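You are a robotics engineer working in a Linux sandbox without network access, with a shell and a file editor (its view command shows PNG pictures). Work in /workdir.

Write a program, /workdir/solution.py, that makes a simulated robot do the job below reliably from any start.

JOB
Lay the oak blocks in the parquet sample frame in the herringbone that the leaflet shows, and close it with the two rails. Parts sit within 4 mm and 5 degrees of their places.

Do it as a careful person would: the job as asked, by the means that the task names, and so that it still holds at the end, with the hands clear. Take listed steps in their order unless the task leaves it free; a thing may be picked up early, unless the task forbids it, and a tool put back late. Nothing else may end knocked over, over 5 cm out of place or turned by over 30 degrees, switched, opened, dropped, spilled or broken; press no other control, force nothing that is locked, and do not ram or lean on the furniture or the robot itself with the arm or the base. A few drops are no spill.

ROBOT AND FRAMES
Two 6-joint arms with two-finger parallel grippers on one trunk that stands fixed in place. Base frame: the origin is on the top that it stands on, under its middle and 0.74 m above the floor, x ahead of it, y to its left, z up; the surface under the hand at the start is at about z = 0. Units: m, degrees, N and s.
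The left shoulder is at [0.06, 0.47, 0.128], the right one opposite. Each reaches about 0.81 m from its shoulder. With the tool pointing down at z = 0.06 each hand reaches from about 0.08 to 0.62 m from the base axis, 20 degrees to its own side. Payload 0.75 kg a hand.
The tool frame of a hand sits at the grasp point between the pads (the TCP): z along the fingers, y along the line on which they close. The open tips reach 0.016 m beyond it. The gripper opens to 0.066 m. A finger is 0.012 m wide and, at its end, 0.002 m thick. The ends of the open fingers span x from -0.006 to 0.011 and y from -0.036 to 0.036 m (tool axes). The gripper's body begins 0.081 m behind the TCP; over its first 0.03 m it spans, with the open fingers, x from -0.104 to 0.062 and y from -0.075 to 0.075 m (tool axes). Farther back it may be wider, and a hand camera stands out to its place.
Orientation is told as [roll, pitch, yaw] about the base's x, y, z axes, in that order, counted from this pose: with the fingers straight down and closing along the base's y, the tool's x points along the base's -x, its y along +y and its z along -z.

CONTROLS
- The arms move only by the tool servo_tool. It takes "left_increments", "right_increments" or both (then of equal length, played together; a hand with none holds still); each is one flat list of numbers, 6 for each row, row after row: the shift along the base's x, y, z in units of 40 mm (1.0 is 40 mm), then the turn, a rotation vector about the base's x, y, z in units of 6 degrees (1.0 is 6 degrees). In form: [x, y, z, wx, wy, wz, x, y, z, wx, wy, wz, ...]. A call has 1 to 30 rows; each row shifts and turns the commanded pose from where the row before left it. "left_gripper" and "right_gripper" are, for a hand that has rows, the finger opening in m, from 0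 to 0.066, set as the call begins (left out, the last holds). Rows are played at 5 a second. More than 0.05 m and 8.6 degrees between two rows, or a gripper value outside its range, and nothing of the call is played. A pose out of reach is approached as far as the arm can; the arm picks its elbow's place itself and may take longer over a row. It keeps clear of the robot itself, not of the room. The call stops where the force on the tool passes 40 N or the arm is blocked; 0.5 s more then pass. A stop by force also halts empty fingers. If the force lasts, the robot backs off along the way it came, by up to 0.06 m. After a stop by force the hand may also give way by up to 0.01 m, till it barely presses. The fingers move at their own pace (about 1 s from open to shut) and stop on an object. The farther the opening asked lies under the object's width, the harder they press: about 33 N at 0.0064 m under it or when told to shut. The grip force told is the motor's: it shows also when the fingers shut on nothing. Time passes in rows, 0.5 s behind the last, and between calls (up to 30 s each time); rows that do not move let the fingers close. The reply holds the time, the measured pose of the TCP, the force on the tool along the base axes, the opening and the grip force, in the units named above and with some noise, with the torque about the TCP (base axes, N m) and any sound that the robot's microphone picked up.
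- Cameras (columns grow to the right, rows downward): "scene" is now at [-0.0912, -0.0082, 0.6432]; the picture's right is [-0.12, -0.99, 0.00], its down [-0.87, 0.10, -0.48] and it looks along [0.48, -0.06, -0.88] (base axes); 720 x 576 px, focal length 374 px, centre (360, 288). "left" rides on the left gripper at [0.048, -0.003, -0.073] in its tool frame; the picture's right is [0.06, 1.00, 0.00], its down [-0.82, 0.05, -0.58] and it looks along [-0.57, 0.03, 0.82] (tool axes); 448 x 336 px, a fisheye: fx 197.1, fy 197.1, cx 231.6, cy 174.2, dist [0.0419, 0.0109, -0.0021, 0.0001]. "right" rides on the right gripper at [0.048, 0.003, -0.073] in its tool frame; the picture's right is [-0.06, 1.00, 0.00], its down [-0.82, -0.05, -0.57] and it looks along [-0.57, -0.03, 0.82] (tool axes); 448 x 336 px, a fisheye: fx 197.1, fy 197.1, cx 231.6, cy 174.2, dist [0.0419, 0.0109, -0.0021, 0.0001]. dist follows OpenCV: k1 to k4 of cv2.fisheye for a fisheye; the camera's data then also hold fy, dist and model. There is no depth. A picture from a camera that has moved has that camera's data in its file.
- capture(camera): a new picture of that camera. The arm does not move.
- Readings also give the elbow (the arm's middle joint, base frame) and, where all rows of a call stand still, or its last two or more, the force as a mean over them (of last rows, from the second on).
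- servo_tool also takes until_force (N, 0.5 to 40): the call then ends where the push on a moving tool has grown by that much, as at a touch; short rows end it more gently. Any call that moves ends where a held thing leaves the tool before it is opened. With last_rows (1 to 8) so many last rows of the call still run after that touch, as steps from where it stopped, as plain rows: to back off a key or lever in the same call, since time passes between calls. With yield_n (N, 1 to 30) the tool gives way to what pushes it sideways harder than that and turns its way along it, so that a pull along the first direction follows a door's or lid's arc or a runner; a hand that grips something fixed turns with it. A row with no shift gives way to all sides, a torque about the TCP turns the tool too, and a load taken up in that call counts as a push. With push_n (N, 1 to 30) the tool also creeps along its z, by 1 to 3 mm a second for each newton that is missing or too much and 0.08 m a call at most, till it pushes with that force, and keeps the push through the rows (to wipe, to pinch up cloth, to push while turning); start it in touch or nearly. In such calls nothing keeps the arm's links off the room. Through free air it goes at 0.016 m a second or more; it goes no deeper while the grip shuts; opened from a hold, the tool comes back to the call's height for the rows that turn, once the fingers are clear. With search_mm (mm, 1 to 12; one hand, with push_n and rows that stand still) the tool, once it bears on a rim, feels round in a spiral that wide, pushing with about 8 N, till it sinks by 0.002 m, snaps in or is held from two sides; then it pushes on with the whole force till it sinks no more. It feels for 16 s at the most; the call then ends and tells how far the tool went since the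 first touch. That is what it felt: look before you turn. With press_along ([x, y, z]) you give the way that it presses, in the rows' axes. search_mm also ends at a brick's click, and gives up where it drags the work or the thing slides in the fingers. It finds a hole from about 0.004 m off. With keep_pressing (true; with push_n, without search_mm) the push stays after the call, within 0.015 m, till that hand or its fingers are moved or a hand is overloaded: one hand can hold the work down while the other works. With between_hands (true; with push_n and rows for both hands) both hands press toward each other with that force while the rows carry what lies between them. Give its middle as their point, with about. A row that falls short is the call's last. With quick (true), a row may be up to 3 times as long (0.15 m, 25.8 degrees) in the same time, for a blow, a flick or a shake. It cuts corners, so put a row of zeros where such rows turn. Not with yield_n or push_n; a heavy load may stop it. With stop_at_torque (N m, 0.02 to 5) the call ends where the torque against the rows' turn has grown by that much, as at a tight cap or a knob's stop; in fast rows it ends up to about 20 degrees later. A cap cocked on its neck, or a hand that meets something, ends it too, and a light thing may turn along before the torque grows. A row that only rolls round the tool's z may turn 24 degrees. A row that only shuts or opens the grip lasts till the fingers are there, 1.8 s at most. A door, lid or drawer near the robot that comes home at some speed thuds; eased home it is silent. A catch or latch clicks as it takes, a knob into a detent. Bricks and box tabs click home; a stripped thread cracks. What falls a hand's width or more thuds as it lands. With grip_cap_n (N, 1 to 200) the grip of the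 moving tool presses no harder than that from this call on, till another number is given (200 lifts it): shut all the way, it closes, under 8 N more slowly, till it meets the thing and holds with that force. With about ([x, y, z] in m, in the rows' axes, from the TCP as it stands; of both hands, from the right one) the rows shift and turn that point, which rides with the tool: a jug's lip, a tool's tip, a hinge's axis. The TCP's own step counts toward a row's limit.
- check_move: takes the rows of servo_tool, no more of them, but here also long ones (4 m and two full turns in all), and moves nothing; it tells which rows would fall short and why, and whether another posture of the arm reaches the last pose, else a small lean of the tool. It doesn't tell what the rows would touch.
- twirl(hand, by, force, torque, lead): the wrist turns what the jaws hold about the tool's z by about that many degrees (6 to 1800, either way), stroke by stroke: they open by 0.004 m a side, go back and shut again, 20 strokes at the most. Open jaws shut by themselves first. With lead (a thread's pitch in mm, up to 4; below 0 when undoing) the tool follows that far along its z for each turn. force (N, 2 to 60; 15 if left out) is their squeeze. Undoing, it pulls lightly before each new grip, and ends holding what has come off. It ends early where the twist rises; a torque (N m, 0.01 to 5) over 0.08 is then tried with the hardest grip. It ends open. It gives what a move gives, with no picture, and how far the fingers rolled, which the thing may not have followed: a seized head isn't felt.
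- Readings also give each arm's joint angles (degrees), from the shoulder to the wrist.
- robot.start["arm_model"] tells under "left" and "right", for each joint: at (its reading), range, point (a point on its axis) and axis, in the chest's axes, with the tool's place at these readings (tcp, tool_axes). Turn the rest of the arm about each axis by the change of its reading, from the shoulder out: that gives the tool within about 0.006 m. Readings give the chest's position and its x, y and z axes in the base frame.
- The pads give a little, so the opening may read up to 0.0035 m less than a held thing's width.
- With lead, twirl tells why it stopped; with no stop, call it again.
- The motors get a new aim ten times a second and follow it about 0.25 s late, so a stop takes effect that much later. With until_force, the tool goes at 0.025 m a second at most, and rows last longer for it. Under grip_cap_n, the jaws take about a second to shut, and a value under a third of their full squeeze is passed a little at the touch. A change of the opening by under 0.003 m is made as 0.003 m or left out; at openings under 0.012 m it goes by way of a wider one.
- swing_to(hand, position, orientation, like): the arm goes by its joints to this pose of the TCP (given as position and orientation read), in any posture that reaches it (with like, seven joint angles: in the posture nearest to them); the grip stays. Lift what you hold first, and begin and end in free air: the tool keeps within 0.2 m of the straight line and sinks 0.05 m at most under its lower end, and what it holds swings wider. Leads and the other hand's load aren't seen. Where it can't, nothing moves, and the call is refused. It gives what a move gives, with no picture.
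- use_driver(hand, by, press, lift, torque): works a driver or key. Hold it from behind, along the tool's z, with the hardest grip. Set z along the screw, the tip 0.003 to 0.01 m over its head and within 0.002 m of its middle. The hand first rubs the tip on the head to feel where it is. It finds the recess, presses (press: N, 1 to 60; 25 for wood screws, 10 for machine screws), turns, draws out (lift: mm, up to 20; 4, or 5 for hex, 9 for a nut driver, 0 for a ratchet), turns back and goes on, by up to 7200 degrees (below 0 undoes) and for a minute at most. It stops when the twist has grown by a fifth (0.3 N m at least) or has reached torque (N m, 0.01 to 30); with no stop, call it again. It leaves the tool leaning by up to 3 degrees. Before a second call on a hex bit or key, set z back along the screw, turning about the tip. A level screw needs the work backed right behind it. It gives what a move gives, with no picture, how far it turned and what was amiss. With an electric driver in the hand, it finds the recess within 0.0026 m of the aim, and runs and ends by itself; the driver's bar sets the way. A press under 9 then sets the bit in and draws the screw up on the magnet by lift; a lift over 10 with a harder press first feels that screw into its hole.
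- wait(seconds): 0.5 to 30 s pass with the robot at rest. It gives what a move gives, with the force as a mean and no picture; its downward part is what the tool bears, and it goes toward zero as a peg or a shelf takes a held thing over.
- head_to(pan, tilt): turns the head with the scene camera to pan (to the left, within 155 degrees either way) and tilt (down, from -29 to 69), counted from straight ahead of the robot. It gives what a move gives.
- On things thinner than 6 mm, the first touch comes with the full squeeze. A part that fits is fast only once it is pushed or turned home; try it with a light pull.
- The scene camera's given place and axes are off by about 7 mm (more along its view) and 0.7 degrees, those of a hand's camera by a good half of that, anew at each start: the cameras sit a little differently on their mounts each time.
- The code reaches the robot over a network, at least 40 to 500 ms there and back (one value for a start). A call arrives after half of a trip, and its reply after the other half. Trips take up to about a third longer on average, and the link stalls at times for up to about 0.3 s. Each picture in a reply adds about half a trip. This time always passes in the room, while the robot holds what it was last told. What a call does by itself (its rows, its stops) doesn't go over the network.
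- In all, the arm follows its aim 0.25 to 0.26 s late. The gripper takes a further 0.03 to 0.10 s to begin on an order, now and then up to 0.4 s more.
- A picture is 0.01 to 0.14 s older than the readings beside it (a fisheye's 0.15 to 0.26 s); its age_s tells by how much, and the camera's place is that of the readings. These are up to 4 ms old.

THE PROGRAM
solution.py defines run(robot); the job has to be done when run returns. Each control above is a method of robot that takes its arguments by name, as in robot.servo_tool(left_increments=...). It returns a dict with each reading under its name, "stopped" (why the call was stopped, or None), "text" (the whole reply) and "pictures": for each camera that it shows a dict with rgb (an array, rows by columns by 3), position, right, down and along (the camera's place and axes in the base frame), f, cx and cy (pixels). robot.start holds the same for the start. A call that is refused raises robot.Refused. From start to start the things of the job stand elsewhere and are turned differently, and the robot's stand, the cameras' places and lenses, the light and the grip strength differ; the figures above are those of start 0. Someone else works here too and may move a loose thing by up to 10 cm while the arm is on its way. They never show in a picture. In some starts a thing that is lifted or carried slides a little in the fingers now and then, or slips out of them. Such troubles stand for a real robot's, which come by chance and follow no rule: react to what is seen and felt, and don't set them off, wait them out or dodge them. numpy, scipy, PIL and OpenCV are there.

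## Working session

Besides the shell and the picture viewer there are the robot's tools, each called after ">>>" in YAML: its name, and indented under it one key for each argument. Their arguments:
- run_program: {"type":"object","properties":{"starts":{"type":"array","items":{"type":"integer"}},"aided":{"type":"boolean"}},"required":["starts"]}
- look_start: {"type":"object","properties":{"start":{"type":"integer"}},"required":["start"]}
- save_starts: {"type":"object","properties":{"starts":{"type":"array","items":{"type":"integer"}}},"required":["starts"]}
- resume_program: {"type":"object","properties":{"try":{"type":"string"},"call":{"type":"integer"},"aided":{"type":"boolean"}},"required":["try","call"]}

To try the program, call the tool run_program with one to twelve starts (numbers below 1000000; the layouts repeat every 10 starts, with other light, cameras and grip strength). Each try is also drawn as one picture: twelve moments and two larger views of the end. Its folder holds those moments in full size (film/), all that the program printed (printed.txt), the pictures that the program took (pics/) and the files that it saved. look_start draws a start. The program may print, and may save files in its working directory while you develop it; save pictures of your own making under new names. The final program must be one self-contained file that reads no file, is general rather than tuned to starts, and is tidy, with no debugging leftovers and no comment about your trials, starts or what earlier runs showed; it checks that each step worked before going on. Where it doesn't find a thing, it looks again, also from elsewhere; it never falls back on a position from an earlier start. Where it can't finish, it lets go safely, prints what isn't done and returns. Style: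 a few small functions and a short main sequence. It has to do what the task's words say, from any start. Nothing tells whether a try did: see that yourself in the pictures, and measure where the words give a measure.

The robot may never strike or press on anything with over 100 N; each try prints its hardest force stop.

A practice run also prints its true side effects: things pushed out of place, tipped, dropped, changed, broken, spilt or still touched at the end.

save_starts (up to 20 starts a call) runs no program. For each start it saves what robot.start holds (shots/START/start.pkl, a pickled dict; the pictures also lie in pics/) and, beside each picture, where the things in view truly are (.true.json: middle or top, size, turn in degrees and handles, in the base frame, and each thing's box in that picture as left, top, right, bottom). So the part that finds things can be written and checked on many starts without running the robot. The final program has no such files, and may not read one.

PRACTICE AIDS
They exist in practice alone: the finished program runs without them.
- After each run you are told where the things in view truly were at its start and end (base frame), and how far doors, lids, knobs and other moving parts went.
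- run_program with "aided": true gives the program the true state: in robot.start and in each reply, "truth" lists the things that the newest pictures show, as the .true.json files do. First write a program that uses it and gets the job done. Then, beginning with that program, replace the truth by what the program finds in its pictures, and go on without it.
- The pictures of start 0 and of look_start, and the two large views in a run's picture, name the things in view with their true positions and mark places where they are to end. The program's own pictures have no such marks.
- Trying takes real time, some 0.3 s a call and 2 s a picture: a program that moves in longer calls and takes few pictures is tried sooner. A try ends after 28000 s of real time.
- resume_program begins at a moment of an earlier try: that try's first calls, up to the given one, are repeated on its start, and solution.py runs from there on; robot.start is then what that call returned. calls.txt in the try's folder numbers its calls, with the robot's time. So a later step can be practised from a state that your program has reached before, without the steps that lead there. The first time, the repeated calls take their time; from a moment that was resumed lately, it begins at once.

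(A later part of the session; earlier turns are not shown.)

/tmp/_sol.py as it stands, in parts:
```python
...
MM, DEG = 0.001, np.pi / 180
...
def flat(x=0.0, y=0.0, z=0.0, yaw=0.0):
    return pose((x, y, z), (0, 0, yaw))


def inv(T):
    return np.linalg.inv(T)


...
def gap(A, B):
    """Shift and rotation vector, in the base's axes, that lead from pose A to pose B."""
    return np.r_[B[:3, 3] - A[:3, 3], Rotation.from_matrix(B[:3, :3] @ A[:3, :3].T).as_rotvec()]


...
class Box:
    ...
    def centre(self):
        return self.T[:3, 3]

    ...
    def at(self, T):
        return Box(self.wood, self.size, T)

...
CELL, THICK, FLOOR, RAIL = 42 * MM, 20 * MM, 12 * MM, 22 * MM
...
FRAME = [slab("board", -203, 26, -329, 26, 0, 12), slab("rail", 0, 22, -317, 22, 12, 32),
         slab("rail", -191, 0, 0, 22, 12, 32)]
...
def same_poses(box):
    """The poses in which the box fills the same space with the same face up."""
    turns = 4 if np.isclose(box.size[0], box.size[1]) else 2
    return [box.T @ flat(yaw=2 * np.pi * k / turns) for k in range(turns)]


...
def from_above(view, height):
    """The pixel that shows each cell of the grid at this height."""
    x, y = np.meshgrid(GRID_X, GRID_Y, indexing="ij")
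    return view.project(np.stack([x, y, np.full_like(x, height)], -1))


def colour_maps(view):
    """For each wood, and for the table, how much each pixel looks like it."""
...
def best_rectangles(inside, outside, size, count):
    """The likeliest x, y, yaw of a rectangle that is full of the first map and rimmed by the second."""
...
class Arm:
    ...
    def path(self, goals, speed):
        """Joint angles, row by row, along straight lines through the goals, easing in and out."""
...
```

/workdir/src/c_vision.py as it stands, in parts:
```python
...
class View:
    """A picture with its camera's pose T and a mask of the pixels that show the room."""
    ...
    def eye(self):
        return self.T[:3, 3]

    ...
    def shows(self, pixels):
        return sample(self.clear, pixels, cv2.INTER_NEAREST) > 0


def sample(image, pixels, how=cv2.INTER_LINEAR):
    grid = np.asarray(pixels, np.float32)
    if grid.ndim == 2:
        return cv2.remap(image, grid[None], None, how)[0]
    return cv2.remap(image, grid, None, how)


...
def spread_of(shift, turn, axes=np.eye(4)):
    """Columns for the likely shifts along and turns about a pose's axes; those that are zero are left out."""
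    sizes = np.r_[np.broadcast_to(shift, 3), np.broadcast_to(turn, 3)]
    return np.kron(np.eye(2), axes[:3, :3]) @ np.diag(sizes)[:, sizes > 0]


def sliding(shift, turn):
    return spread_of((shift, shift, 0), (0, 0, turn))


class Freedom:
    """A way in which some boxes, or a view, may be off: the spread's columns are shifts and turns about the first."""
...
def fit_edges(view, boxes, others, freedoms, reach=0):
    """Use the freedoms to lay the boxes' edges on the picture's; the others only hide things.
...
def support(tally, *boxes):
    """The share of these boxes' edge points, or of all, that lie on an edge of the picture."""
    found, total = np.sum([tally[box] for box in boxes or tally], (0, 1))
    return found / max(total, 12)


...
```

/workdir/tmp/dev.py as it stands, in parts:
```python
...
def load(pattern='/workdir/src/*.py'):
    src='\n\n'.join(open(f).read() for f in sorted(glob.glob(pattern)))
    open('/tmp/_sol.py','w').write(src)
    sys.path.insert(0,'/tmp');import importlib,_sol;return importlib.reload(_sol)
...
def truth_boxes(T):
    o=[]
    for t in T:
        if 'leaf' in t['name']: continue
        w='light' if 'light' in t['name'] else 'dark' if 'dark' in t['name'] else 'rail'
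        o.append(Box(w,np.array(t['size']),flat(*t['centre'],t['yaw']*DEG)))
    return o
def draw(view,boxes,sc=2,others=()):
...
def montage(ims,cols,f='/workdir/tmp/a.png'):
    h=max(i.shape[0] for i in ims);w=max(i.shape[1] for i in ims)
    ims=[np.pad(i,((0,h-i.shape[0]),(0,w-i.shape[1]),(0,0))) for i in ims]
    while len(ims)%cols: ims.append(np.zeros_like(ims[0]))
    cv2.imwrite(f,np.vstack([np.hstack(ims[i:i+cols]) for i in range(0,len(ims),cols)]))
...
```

View /tmp/g.png

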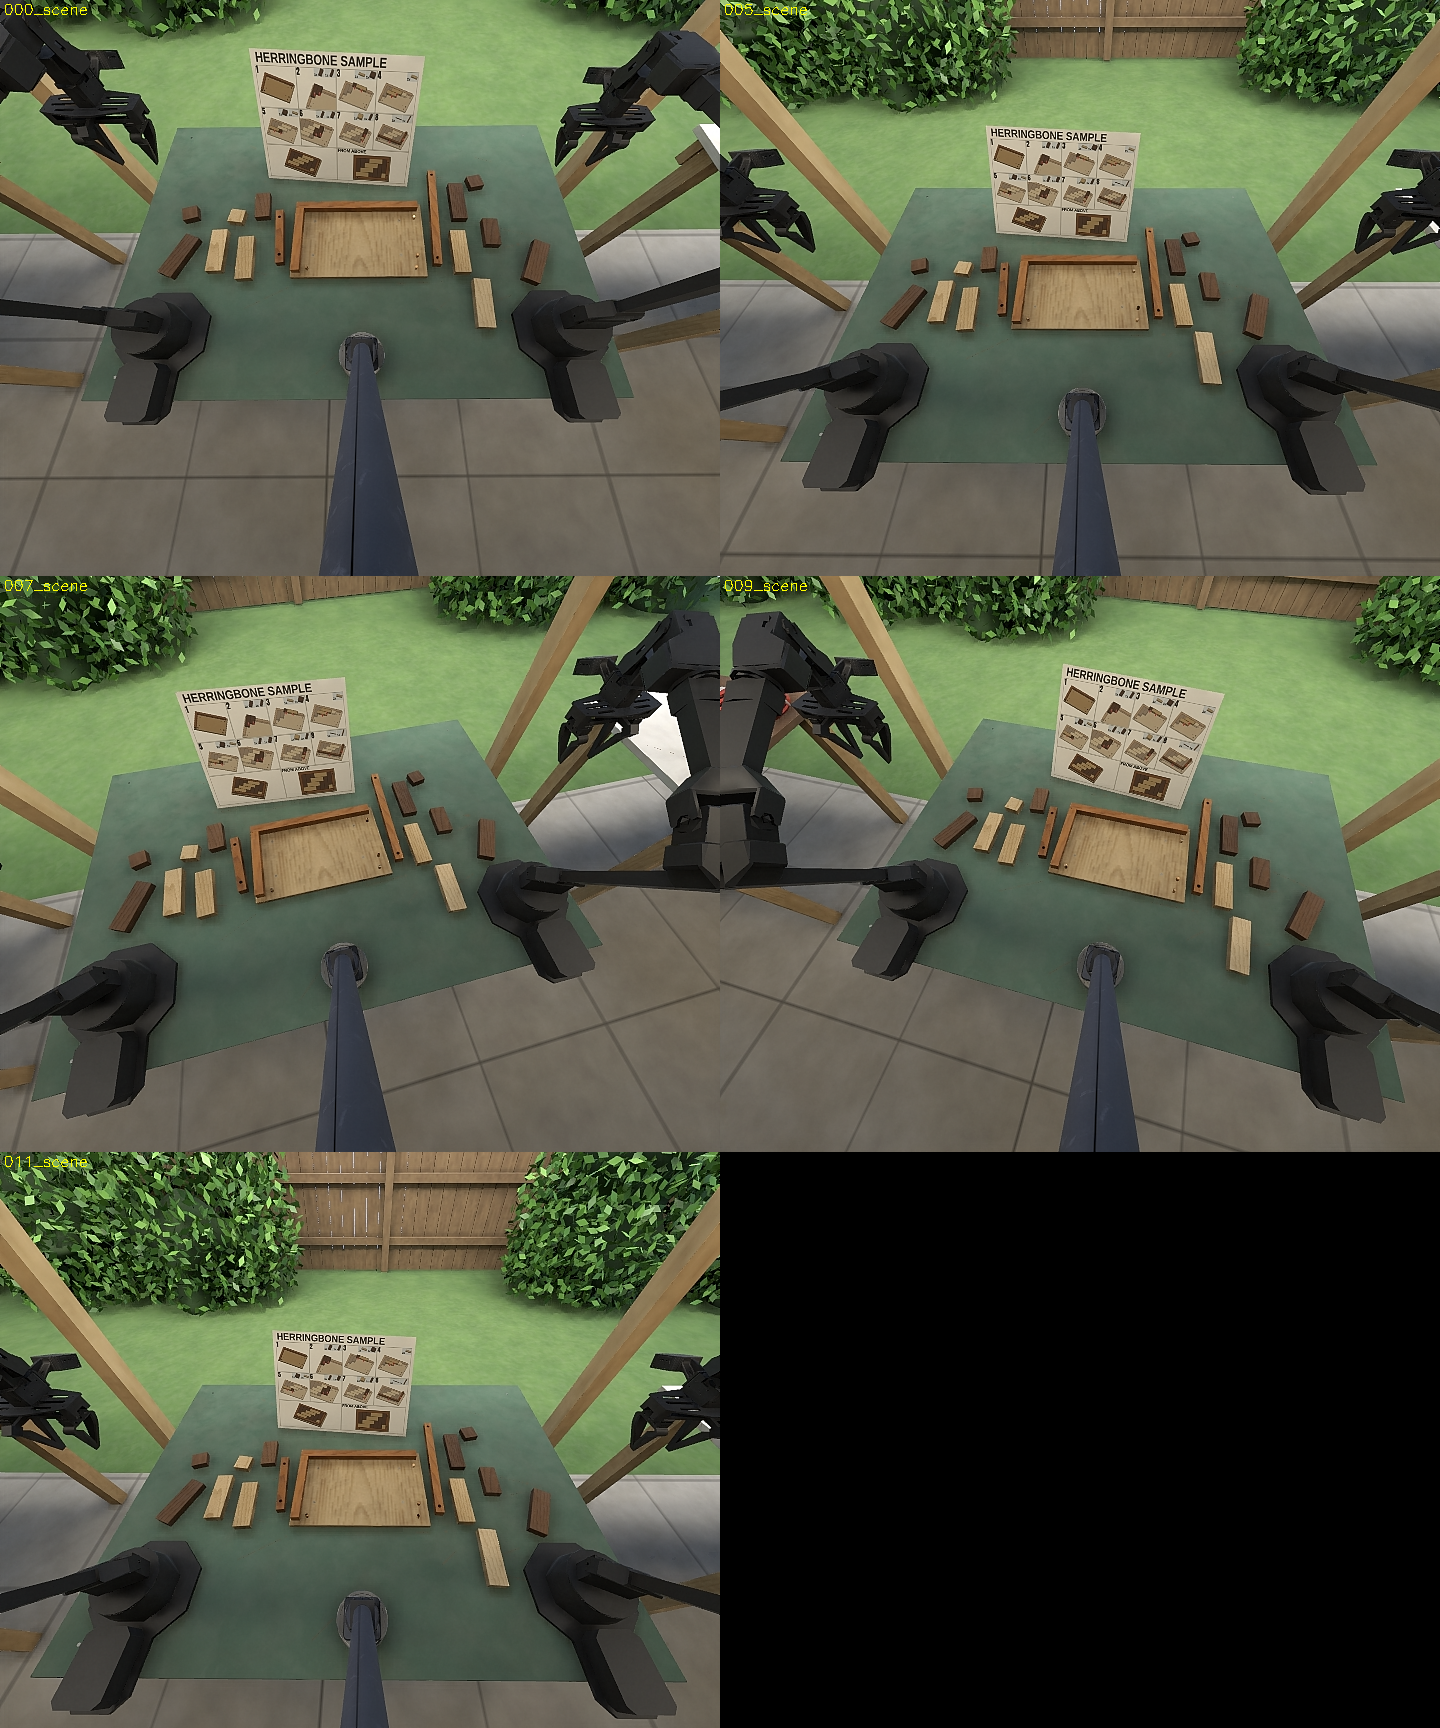

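```bash
cd /workdir && cat > tmp/t_col.py <<'E'
import sys; sys.path.insert(0,'tmp')
from dev import *
log=pickle.load(open(f'runs/{sys.argv[1]}/log.pkl','rb'))
ims=[]
for k,kw,r in log[:14]:
    p=r.get('pictures',{}).get('scene')
    if p is None: continue
    v=View(p);maps=colour_maps(v)
    rgb = cv2.GaussianBlur(v.rgb, (0, 0), 0.6) + 2
    pixels = from_above(v, 0)[40:260, 110:-110].reshape(-1, 2)[::7]
    seen = sample(rgb, pixels)[v.shows(pixels)];green = seen[seen[:, 1] > 1.05 * seen[:, 0]]
    print(k,v.f,np.median(green,0),len(green))
    wall=FRAME[1];orange = sample(maps["rail"], from_above(v, FLOOR + THICK))
    for x,y,yaw in best_rectangles(orange, 1 - orange, wall.size, 6):
        sc=[]
        for T in same_poses(wall.at(flat(x, y, wall.centre[2], yaw))):
            boxes = [box.at(T @ inv(wall.T) @ box.T) for box in FRAME]
            sc.append(support(fit_edges(v, boxes, [], [Freedom(boxes, sliding(12 * MM, 2 * DEG))], 16)))
        print('  ',np.r_[x,y,yaw/DEG],np.array(sc))
    ims.append(np.uint8(np.dstack([maps['dark'],maps['light'],maps['rail']])*255))
montage(ims[:4],2)
E
python tmp/t_col.py 025_start18; python tmp/t_survey.py 18
```

```text
start [276.1 276.1] [81.6  96.85 81.84] 8614
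   [ 0.39  0.01 89.58] [0.56 0.41]
   [ 0.39 -0.01 89.58] [0.56 0.41]
   [  0.35  -0.2  177.46] [0.3  0.47]
   [  0.38  -0.2  177.46] [0.3  0.47]
   [ 0.39 -0.04 92.96] [0.35 0.44]
   [ 0.39 -0.07 89.58] [0.34 0.44]
capture [276.1 276.1] [81.65 96.56 81.75] 8647
   [ 0.39  0.01 89.58] [0.56 0.43]
   [ 0.39 -0.01 89.58] [0.56 0.41]
   [  0.35  -0.2  177.46] [0.29 0.45]
   [  0.38  -0.2  177.46] [0.29 0.45]
   [ 0.39 -0.07 91.27] [0.35 0.48]
   [ 0.39 -0.04 89.58] [0.56 0.48]
capture [276.1 276.1] [82.07 97.12 82.06] 8624
   [ 0.39  0.01 89.58] [0.55 0.41]
   [ 0.39 -0.01 89.58] [0.55 0.42]
   [  0.35  -0.2  177.46] [0.28 0.46]
   [  0.38  -0.2  177.46] [0.27 0.46]
   [  0.34   0.15 179.15] [0.42 0.27]
   [ 0.38  0.04 89.58] [0.55 0.36]
capture [276.1 276.1] [82.01 96.99 82.1 ] 8655
   [ 0.39  0.01 89.58] [0.56 0.4 ]
   [ 0.39 -0.01 89.58] [0.56 0.41]
   [  0.35  -0.2  177.46] [0.33 0.49]
   [  0.38  -0.2  177.46] [0.33 0.48]
   [ 0.39 -0.07 91.27] [0.34 0.44]
   [ 0.39 -0.04 92.96] [0.34 0.43]
capture [276.1 276.1] [81.36 96.03 81.15] 8710
   [ 0.39  0.01 87.89] [0.55 0.47]
   [ 0.39 -0.01 87.89] [0.5  0.46]
   [ 0.39 -0.07 91.27] [0.24 0.48]
   [  0.35  -0.2  177.46] [0.29 0.45]
   [  0.38  -0.2  177.46] [0.3  0.46]
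   [ 0.39 -0.04 91.27] [0.33 0.48]
18 no frame
```

View /workdir/tmp/a.png

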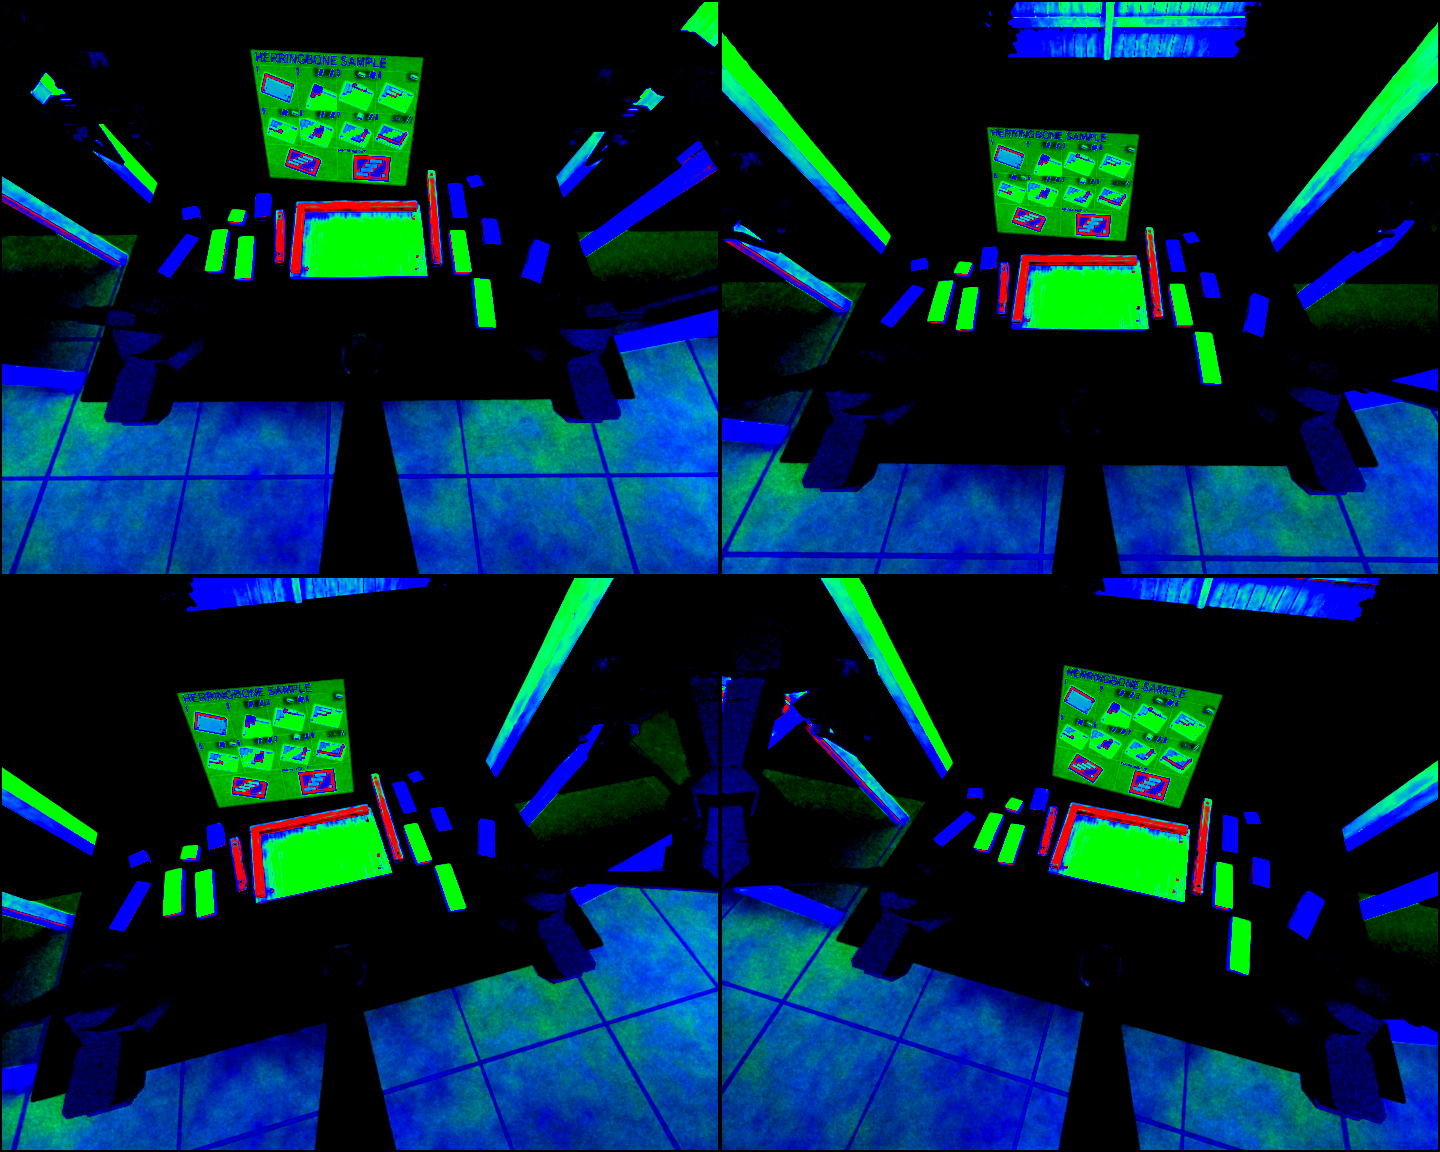

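```bash
cd /workdir && cat > /tmp/t1.py <<'E'
import sys; sys.path.insert(0,'tmp')
from dev import *
d=pickle.load(open('shots/18/start.pkl','rb'))
ims=[]
for free in (0,1):
    v=View(d['pictures']['scene']);maps=colour_maps(v)
    wall=FRAME[1];orange = sample(maps["rail"], from_above(v, FLOOR + THICK))
    x,y,yaw=best_rectangles(orange, 1 - orange, wall.size, 6)[0]
    T=flat(x, y, wall.centre[2], yaw)
    boxes = [box.at(T @ inv(wall.T) @ box.T) for box in FRAME]
    fr=[Freedom(boxes, spread_of((12*MM,12*MM,10*MM*free),(0,0,2*DEG)))]
    print(support(fit_edges(v, boxes, [], fr, 16)),fr[0].step*1e3)
    ims.append(draw(v,boxes,4)[720:1200,1080:1800])
montage(ims,2)
E
python /tmp/t1.py; python tmp/t_survey.py $(seq 0 19)
```

```text
0.5587044534412956 [  3.61 -15.35   0.     0.     0.     5.64]
0.8398058252427184 [ 24.14  -9.61 -24.8    0.     0.     3.74]Traceback (most recent call last):
  File "/workdir/tmp/t_survey.py", line 14, in <module>
    pr=[(p,min([b for b in TB if alike(b,p)],key=lambda b:norm(b.centre-p.centre))) for p in parts]
           ~~~^^^^^^^^^^^^^^^^^^^^^^^^^^^^^^^^^^^^^^^^^^^^^^^^^^^^^^^^^^^^^^^^^^^^
ValueError: min() iterable argument is empty
```

View /workdir/tmp/a.png

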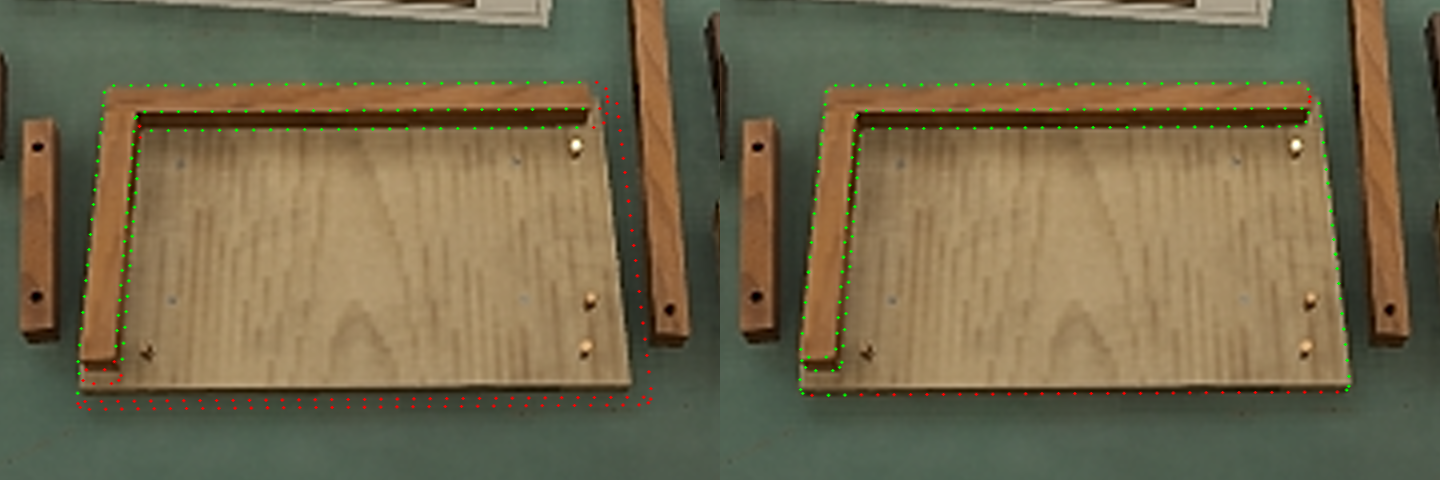

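>>> save_starts:
  starts: [100,101,102,103,104,105,106,107,108,109,110,111,112,113,114,115,116,117,118,119]

```text
shots/100: start.pkl, pics/000_scene.true.json, pics/000_right.true.json, pics/000_left.true.json
shots/101: start.pkl, pics/000_scene.true.json, pics/000_right.true.json, pics/000_left.true.json
shots/102: start.pkl, pics/000_scene.true.json, pics/000_right.true.json, pics/000_left.true.json
shots/103: start.pkl, pics/000_scene.true.json, pics/000_right.true.json, pics/000_left.true.json
shots/104: start.pkl, pics/000_scene.true.json, pics/000_right.true.json, pics/000_left.true.json
shots/105: start.pkl, pics/000_scene.true.json, pics/000_right.true.json, pics/000_left.true.json
shots/106: start.pkl, pics/000_scene.true.json, pics/000_right.true.json, pics/000_left.true.json
shots/107: start.pkl, pics/000_scene.true.json, pics/000_right.true.json, pics/000_left.true.json
shots/108: start.pkl, pics/000_scene.true.json, pics/000_right.true.json, pics/000_left.true.json
shots/109: start.pkl, pics/000_scene.true.json, pics/000_right.true.json, pics/000_left.true.json
shots/110: start.pkl, pics/000_scene.true.json, pics/000_right.true.json, pics/000_left.true.json
shots/111: start.pkl, pics/000_scene.true.json, pics/000_right.true.json, pics/000_left.true.json
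shots/112: start.pkl, pics/000_scene.true.json, pics/000_right.true.json, pics/000_left.true.json
shots/113: start.pkl, pics/000_scene.true.json, pics/000_right.true.json, pics/000_left.true.json
shots/114: start.pkl, pics/000_scene.true.json, pics/000_right.true.json, pics/000_left.true.json
shots/115: start.pkl, pics/000_scene.true.json, pics/000_right.true.json, pics/000_left.true.json
shots/116: start.pkl, pics/000_scene.true.json, pics/000_right.true.json, pics/000_left.true.json
shots/117: start.pkl, pics/000_scene.true.json, pics/000_right.true.json, pics/000_left.true.json
shots/118: start.pkl, pics/000_scene.true.json, pics/000_right.true.json, pics/000_left.true.json
shots/119: start.pkl, pics/000_scene.true.json, pics/000_right.true.json, pics/000_left.true.json
```

>>> save_starts:
  starts: [120,121,122,123,124,125,126,127,128,129,130,131,132,133,134,135,136,137,138,139]

```text
shots/120: start.pkl, pics/000_scene.true.json, pics/000_right.true.json, pics/000_left.true.json
shots/121: start.pkl, pics/000_scene.true.json, pics/000_right.true.json, pics/000_left.true.json
shots/122: start.pkl, pics/000_scene.true.json, pics/000_right.true.json, pics/000_left.true.json
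shots/123: start.pkl, pics/000_scene.true.json, pics/000_right.true.json, pics/000_left.true.json
shots/124: start.pkl, pics/000_scene.true.json, pics/000_right.true.json, pics/000_left.true.json
shots/125: start.pkl, pics/000_scene.true.json, pics/000_right.true.json, pics/000_left.true.json
shots/126: start.pkl, pics/000_scene.true.json, pics/000_right.true.json, pics/000_left.true.json
shots/127: start.pkl, pics/000_scene.true.json, pics/000_right.true.json, pics/000_left.true.json
shots/128: start.pkl, pics/000_scene.true.json, pics/000_right.true.json, pics/000_left.true.json
shots/129: start.pkl, pics/000_scene.true.json, pics/000_right.true.json, pics/000_left.true.json
shots/130: start.pkl, pics/000_scene.true.json, pics/000_right.true.json, pics/000_left.true.json
shots/131: start.pkl, pics/000_scene.true.json, pics/000_right.true.json, pics/000_left.true.json
shots/132: start.pkl, pics/000_scene.true.json, pics/000_right.true.json, pics/000_left.true.json
shots/133: start.pkl, pics/000_scene.true.json, pics/000_right.true.json, pics/000_left.true.json
shots/134: start.pkl, pics/000_scene.true.json, pics/000_right.true.json, pics/000_left.true.json
shots/135: start.pkl, pics/000_scene.true.json, pics/000_right.true.json, pics/000_left.true.json
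shots/136: start.pkl, pics/000_scene.true.json, pics/000_right.true.json, pics/000_left.true.json
shots/137: start.pkl, pics/000_scene.true.json, pics/000_right.true.json, pics/000_left.true.json
shots/138: start.pkl, pics/000_scene.true.json, pics/000_right.true.json, pics/000_left.true.json
shots/139: start.pkl, pics/000_scene.true.json, pics/000_right.true.json, pics/000_left.true.json
```

>>> save_starts:
  starts: [140,141,142,143,144,145,146,147,148,149,150,151,152,153,154,155,156,157,158,159]

```text
shots/140: start.pkl, pics/000_scene.true.json, pics/000_right.true.json, pics/000_left.true.json
shots/141: start.pkl, pics/000_scene.true.json, pics/000_right.true.json, pics/000_left.true.json
shots/142: start.pkl, pics/000_scene.true.json, pics/000_right.true.json, pics/000_left.true.json
shots/143: start.pkl, pics/000_scene.true.json, pics/000_right.true.json, pics/000_left.true.json
shots/144: start.pkl, pics/000_scene.true.json, pics/000_right.true.json, pics/000_left.true.json
shots/145: start.pkl, pics/000_scene.true.json, pics/000_right.true.json, pics/000_left.true.json
shots/146: start.pkl, pics/000_scene.true.json, pics/000_right.true.json, pics/000_left.true.json
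shots/147: start.pkl, pics/000_scene.true.json, pics/000_right.true.json, pics/000_left.true.json
shots/148: start.pkl, pics/000_scene.true.json, pics/000_right.true.json, pics/000_left.true.json
shots/149: start.pkl, pics/000_scene.true.json, pics/000_right.true.json, pics/000_left.true.json
shots/150: start.pkl, pics/000_scene.true.json, pics/000_right.true.json, pics/000_left.true.json
shots/151: start.pkl, pics/000_scene.true.json, pics/000_right.true.json, pics/000_left.true.json
shots/152: start.pkl, pics/000_scene.true.json, pics/000_right.true.json, pics/000_left.true.json
shots/153: start.pkl, pics/000_scene.true.json, pics/000_right.true.json, pics/000_left.true.json
shots/154: start.pkl, pics/000_scene.true.json, pics/000_right.true.json, pics/000_left.true.json
shots/155: start.pkl, pics/000_scene.true.json, pics/000_right.true.json, pics/000_left.true.json
shots/156: start.pkl, pics/000_scene.true.json, pics/000_right.true.json, pics/000_left.true.json
shots/157: start.pkl, pics/000_scene.true.json, pics/000_right.true.json, pics/000_left.true.json
shots/158: start.pkl, pics/000_scene.true.json, pics/000_right.true.json, pics/000_left.true.json
shots/159: start.pkl, pics/000_scene.true.json, pics/000_right.true.json, pics/000_left.true.json
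```

>>> save_starts:
  starts: [160,161,162,163,164,165,166,167,168,169,170,171,172,173,174,175,176,177,178,179]

```text
shots/160: start.pkl, pics/000_scene.true.json, pics/000_right.true.json, pics/000_left.true.json
shots/161: start.pkl, pics/000_scene.true.json, pics/000_right.true.json, pics/000_left.true.json
shots/162: start.pkl, pics/000_scene.true.json, pics/000_right.true.json, pics/000_left.true.json
shots/163: start.pkl, pics/000_scene.true.json, pics/000_right.true.json, pics/000_left.true.json
shots/164: start.pkl, pics/000_scene.true.json, pics/000_right.true.json, pics/000_left.true.json
shots/165: start.pkl, pics/000_scene.true.json, pics/000_right.true.json, pics/000_left.true.json
shots/166: start.pkl, pics/000_scene.true.json, pics/000_right.true.json, pics/000_left.true.json
shots/167: start.pkl, pics/000_scene.true.json, pics/000_right.true.json, pics/000_left.true.json
shots/168: start.pkl, pics/000_scene.true.json, pics/000_right.true.json, pics/000_left.true.json
shots/169: start.pkl, pics/000_scene.true.json, pics/000_right.true.json, pics/000_left.true.json
shots/170: start.pkl, pics/000_scene.true.json, pics/000_right.true.json, pics/000_left.true.json
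shots/171: start.pkl, pics/000_scene.true.json, pics/000_right.true.json, pics/000_left.true.json
shots/172: start.pkl, pics/000_scene.true.json, pics/000_right.true.json, pics/000_left.true.json
shots/173: start.pkl, pics/000_scene.true.json, pics/000_right.true.json, pics/000_left.true.json
shots/174: start.pkl, pics/000_scene.true.json, pics/000_right.true.json, pics/000_left.true.json
shots/175: start.pkl, pics/000_scene.true.json, pics/000_right.true.json, pics/000_left.true.json
shots/176: start.pkl, pics/000_scene.true.json, pics/000_right.true.json, pics/000_left.true.json
shots/177: start.pkl, pics/000_scene.true.json, pics/000_right.true.json, pics/000_left.true.json
shots/178: start.pkl, pics/000_scene.true.json, pics/000_right.true.json, pics/000_left.true.json
shots/179: start.pkl, pics/000_scene.true.json, pics/000_right.true.json, pics/000_left.true.json
```

```bash
cd /workdir; cat > tmp/t_head.py <<'E'
import sys; sys.path.insert(0,'tmp')
from dev import *
import json
R={}
for i in list(range(20))+list(range(100,180)):
    d=pickle.load(open(f'shots/{i}/start.pkl','rb'));TB=truth_boxes(json.load(open(f'shots/{i}/pics/000_scene.true.json'))['things'])
    v=View(d['pictures']['scene']);T0=v.T
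    f=Freedom([v],spread_of((8*MM,8*MM,20*MM),.8*DEG,v.T));tl=fit_edges(v,TB,[],[f],30)
    e=gap(np.eye(4),inv(T0)@v.T);R[i]=np.r_[e[:3]*1e3,e[3:]/DEG,support(tl),v.f[0],len(TB)]
    if support(tl)<.8 or abs(e[2])>.02: print(i,R[i])
A=np.array(list(R.values()));A=A[A[:,6]>.7];print(len(A),'\n',A.mean(0),'\n',A.std(0),'\n',A.min(0),'\n',A.max(0))
pickle.dump(R,open('/tmp/head_err.pkl','wb'))
E
python tmp/t_head.py
```

```text
8 [  1.53   6.68  -1.39   0.16  -0.63  -0.2    0.78 356.1   14.  ]
122 [ -1.74   2.96 -20.92   0.03   0.38  -0.32   0.91 331.9   14.  ]
168 [  4.6    4.66 -16.22   0.35  -0.45  -0.07   0.77 308.5   14.  ]
100 
 [ -0.55   0.32  -1.02   0.     0.05  -0.05   0.93 315.42  13.97] 
 [ 4.11  4.45  8.43  0.36  0.42  0.43  0.03 32.13  0.17] 
 [-11.74 -11.53 -20.92  -1.16  -0.87  -1.56   0.77 269.    13.  ] 
 [ 10.43  14.93  16.25   0.8    1.23   0.89   0.99 374.1   14.  ]
```

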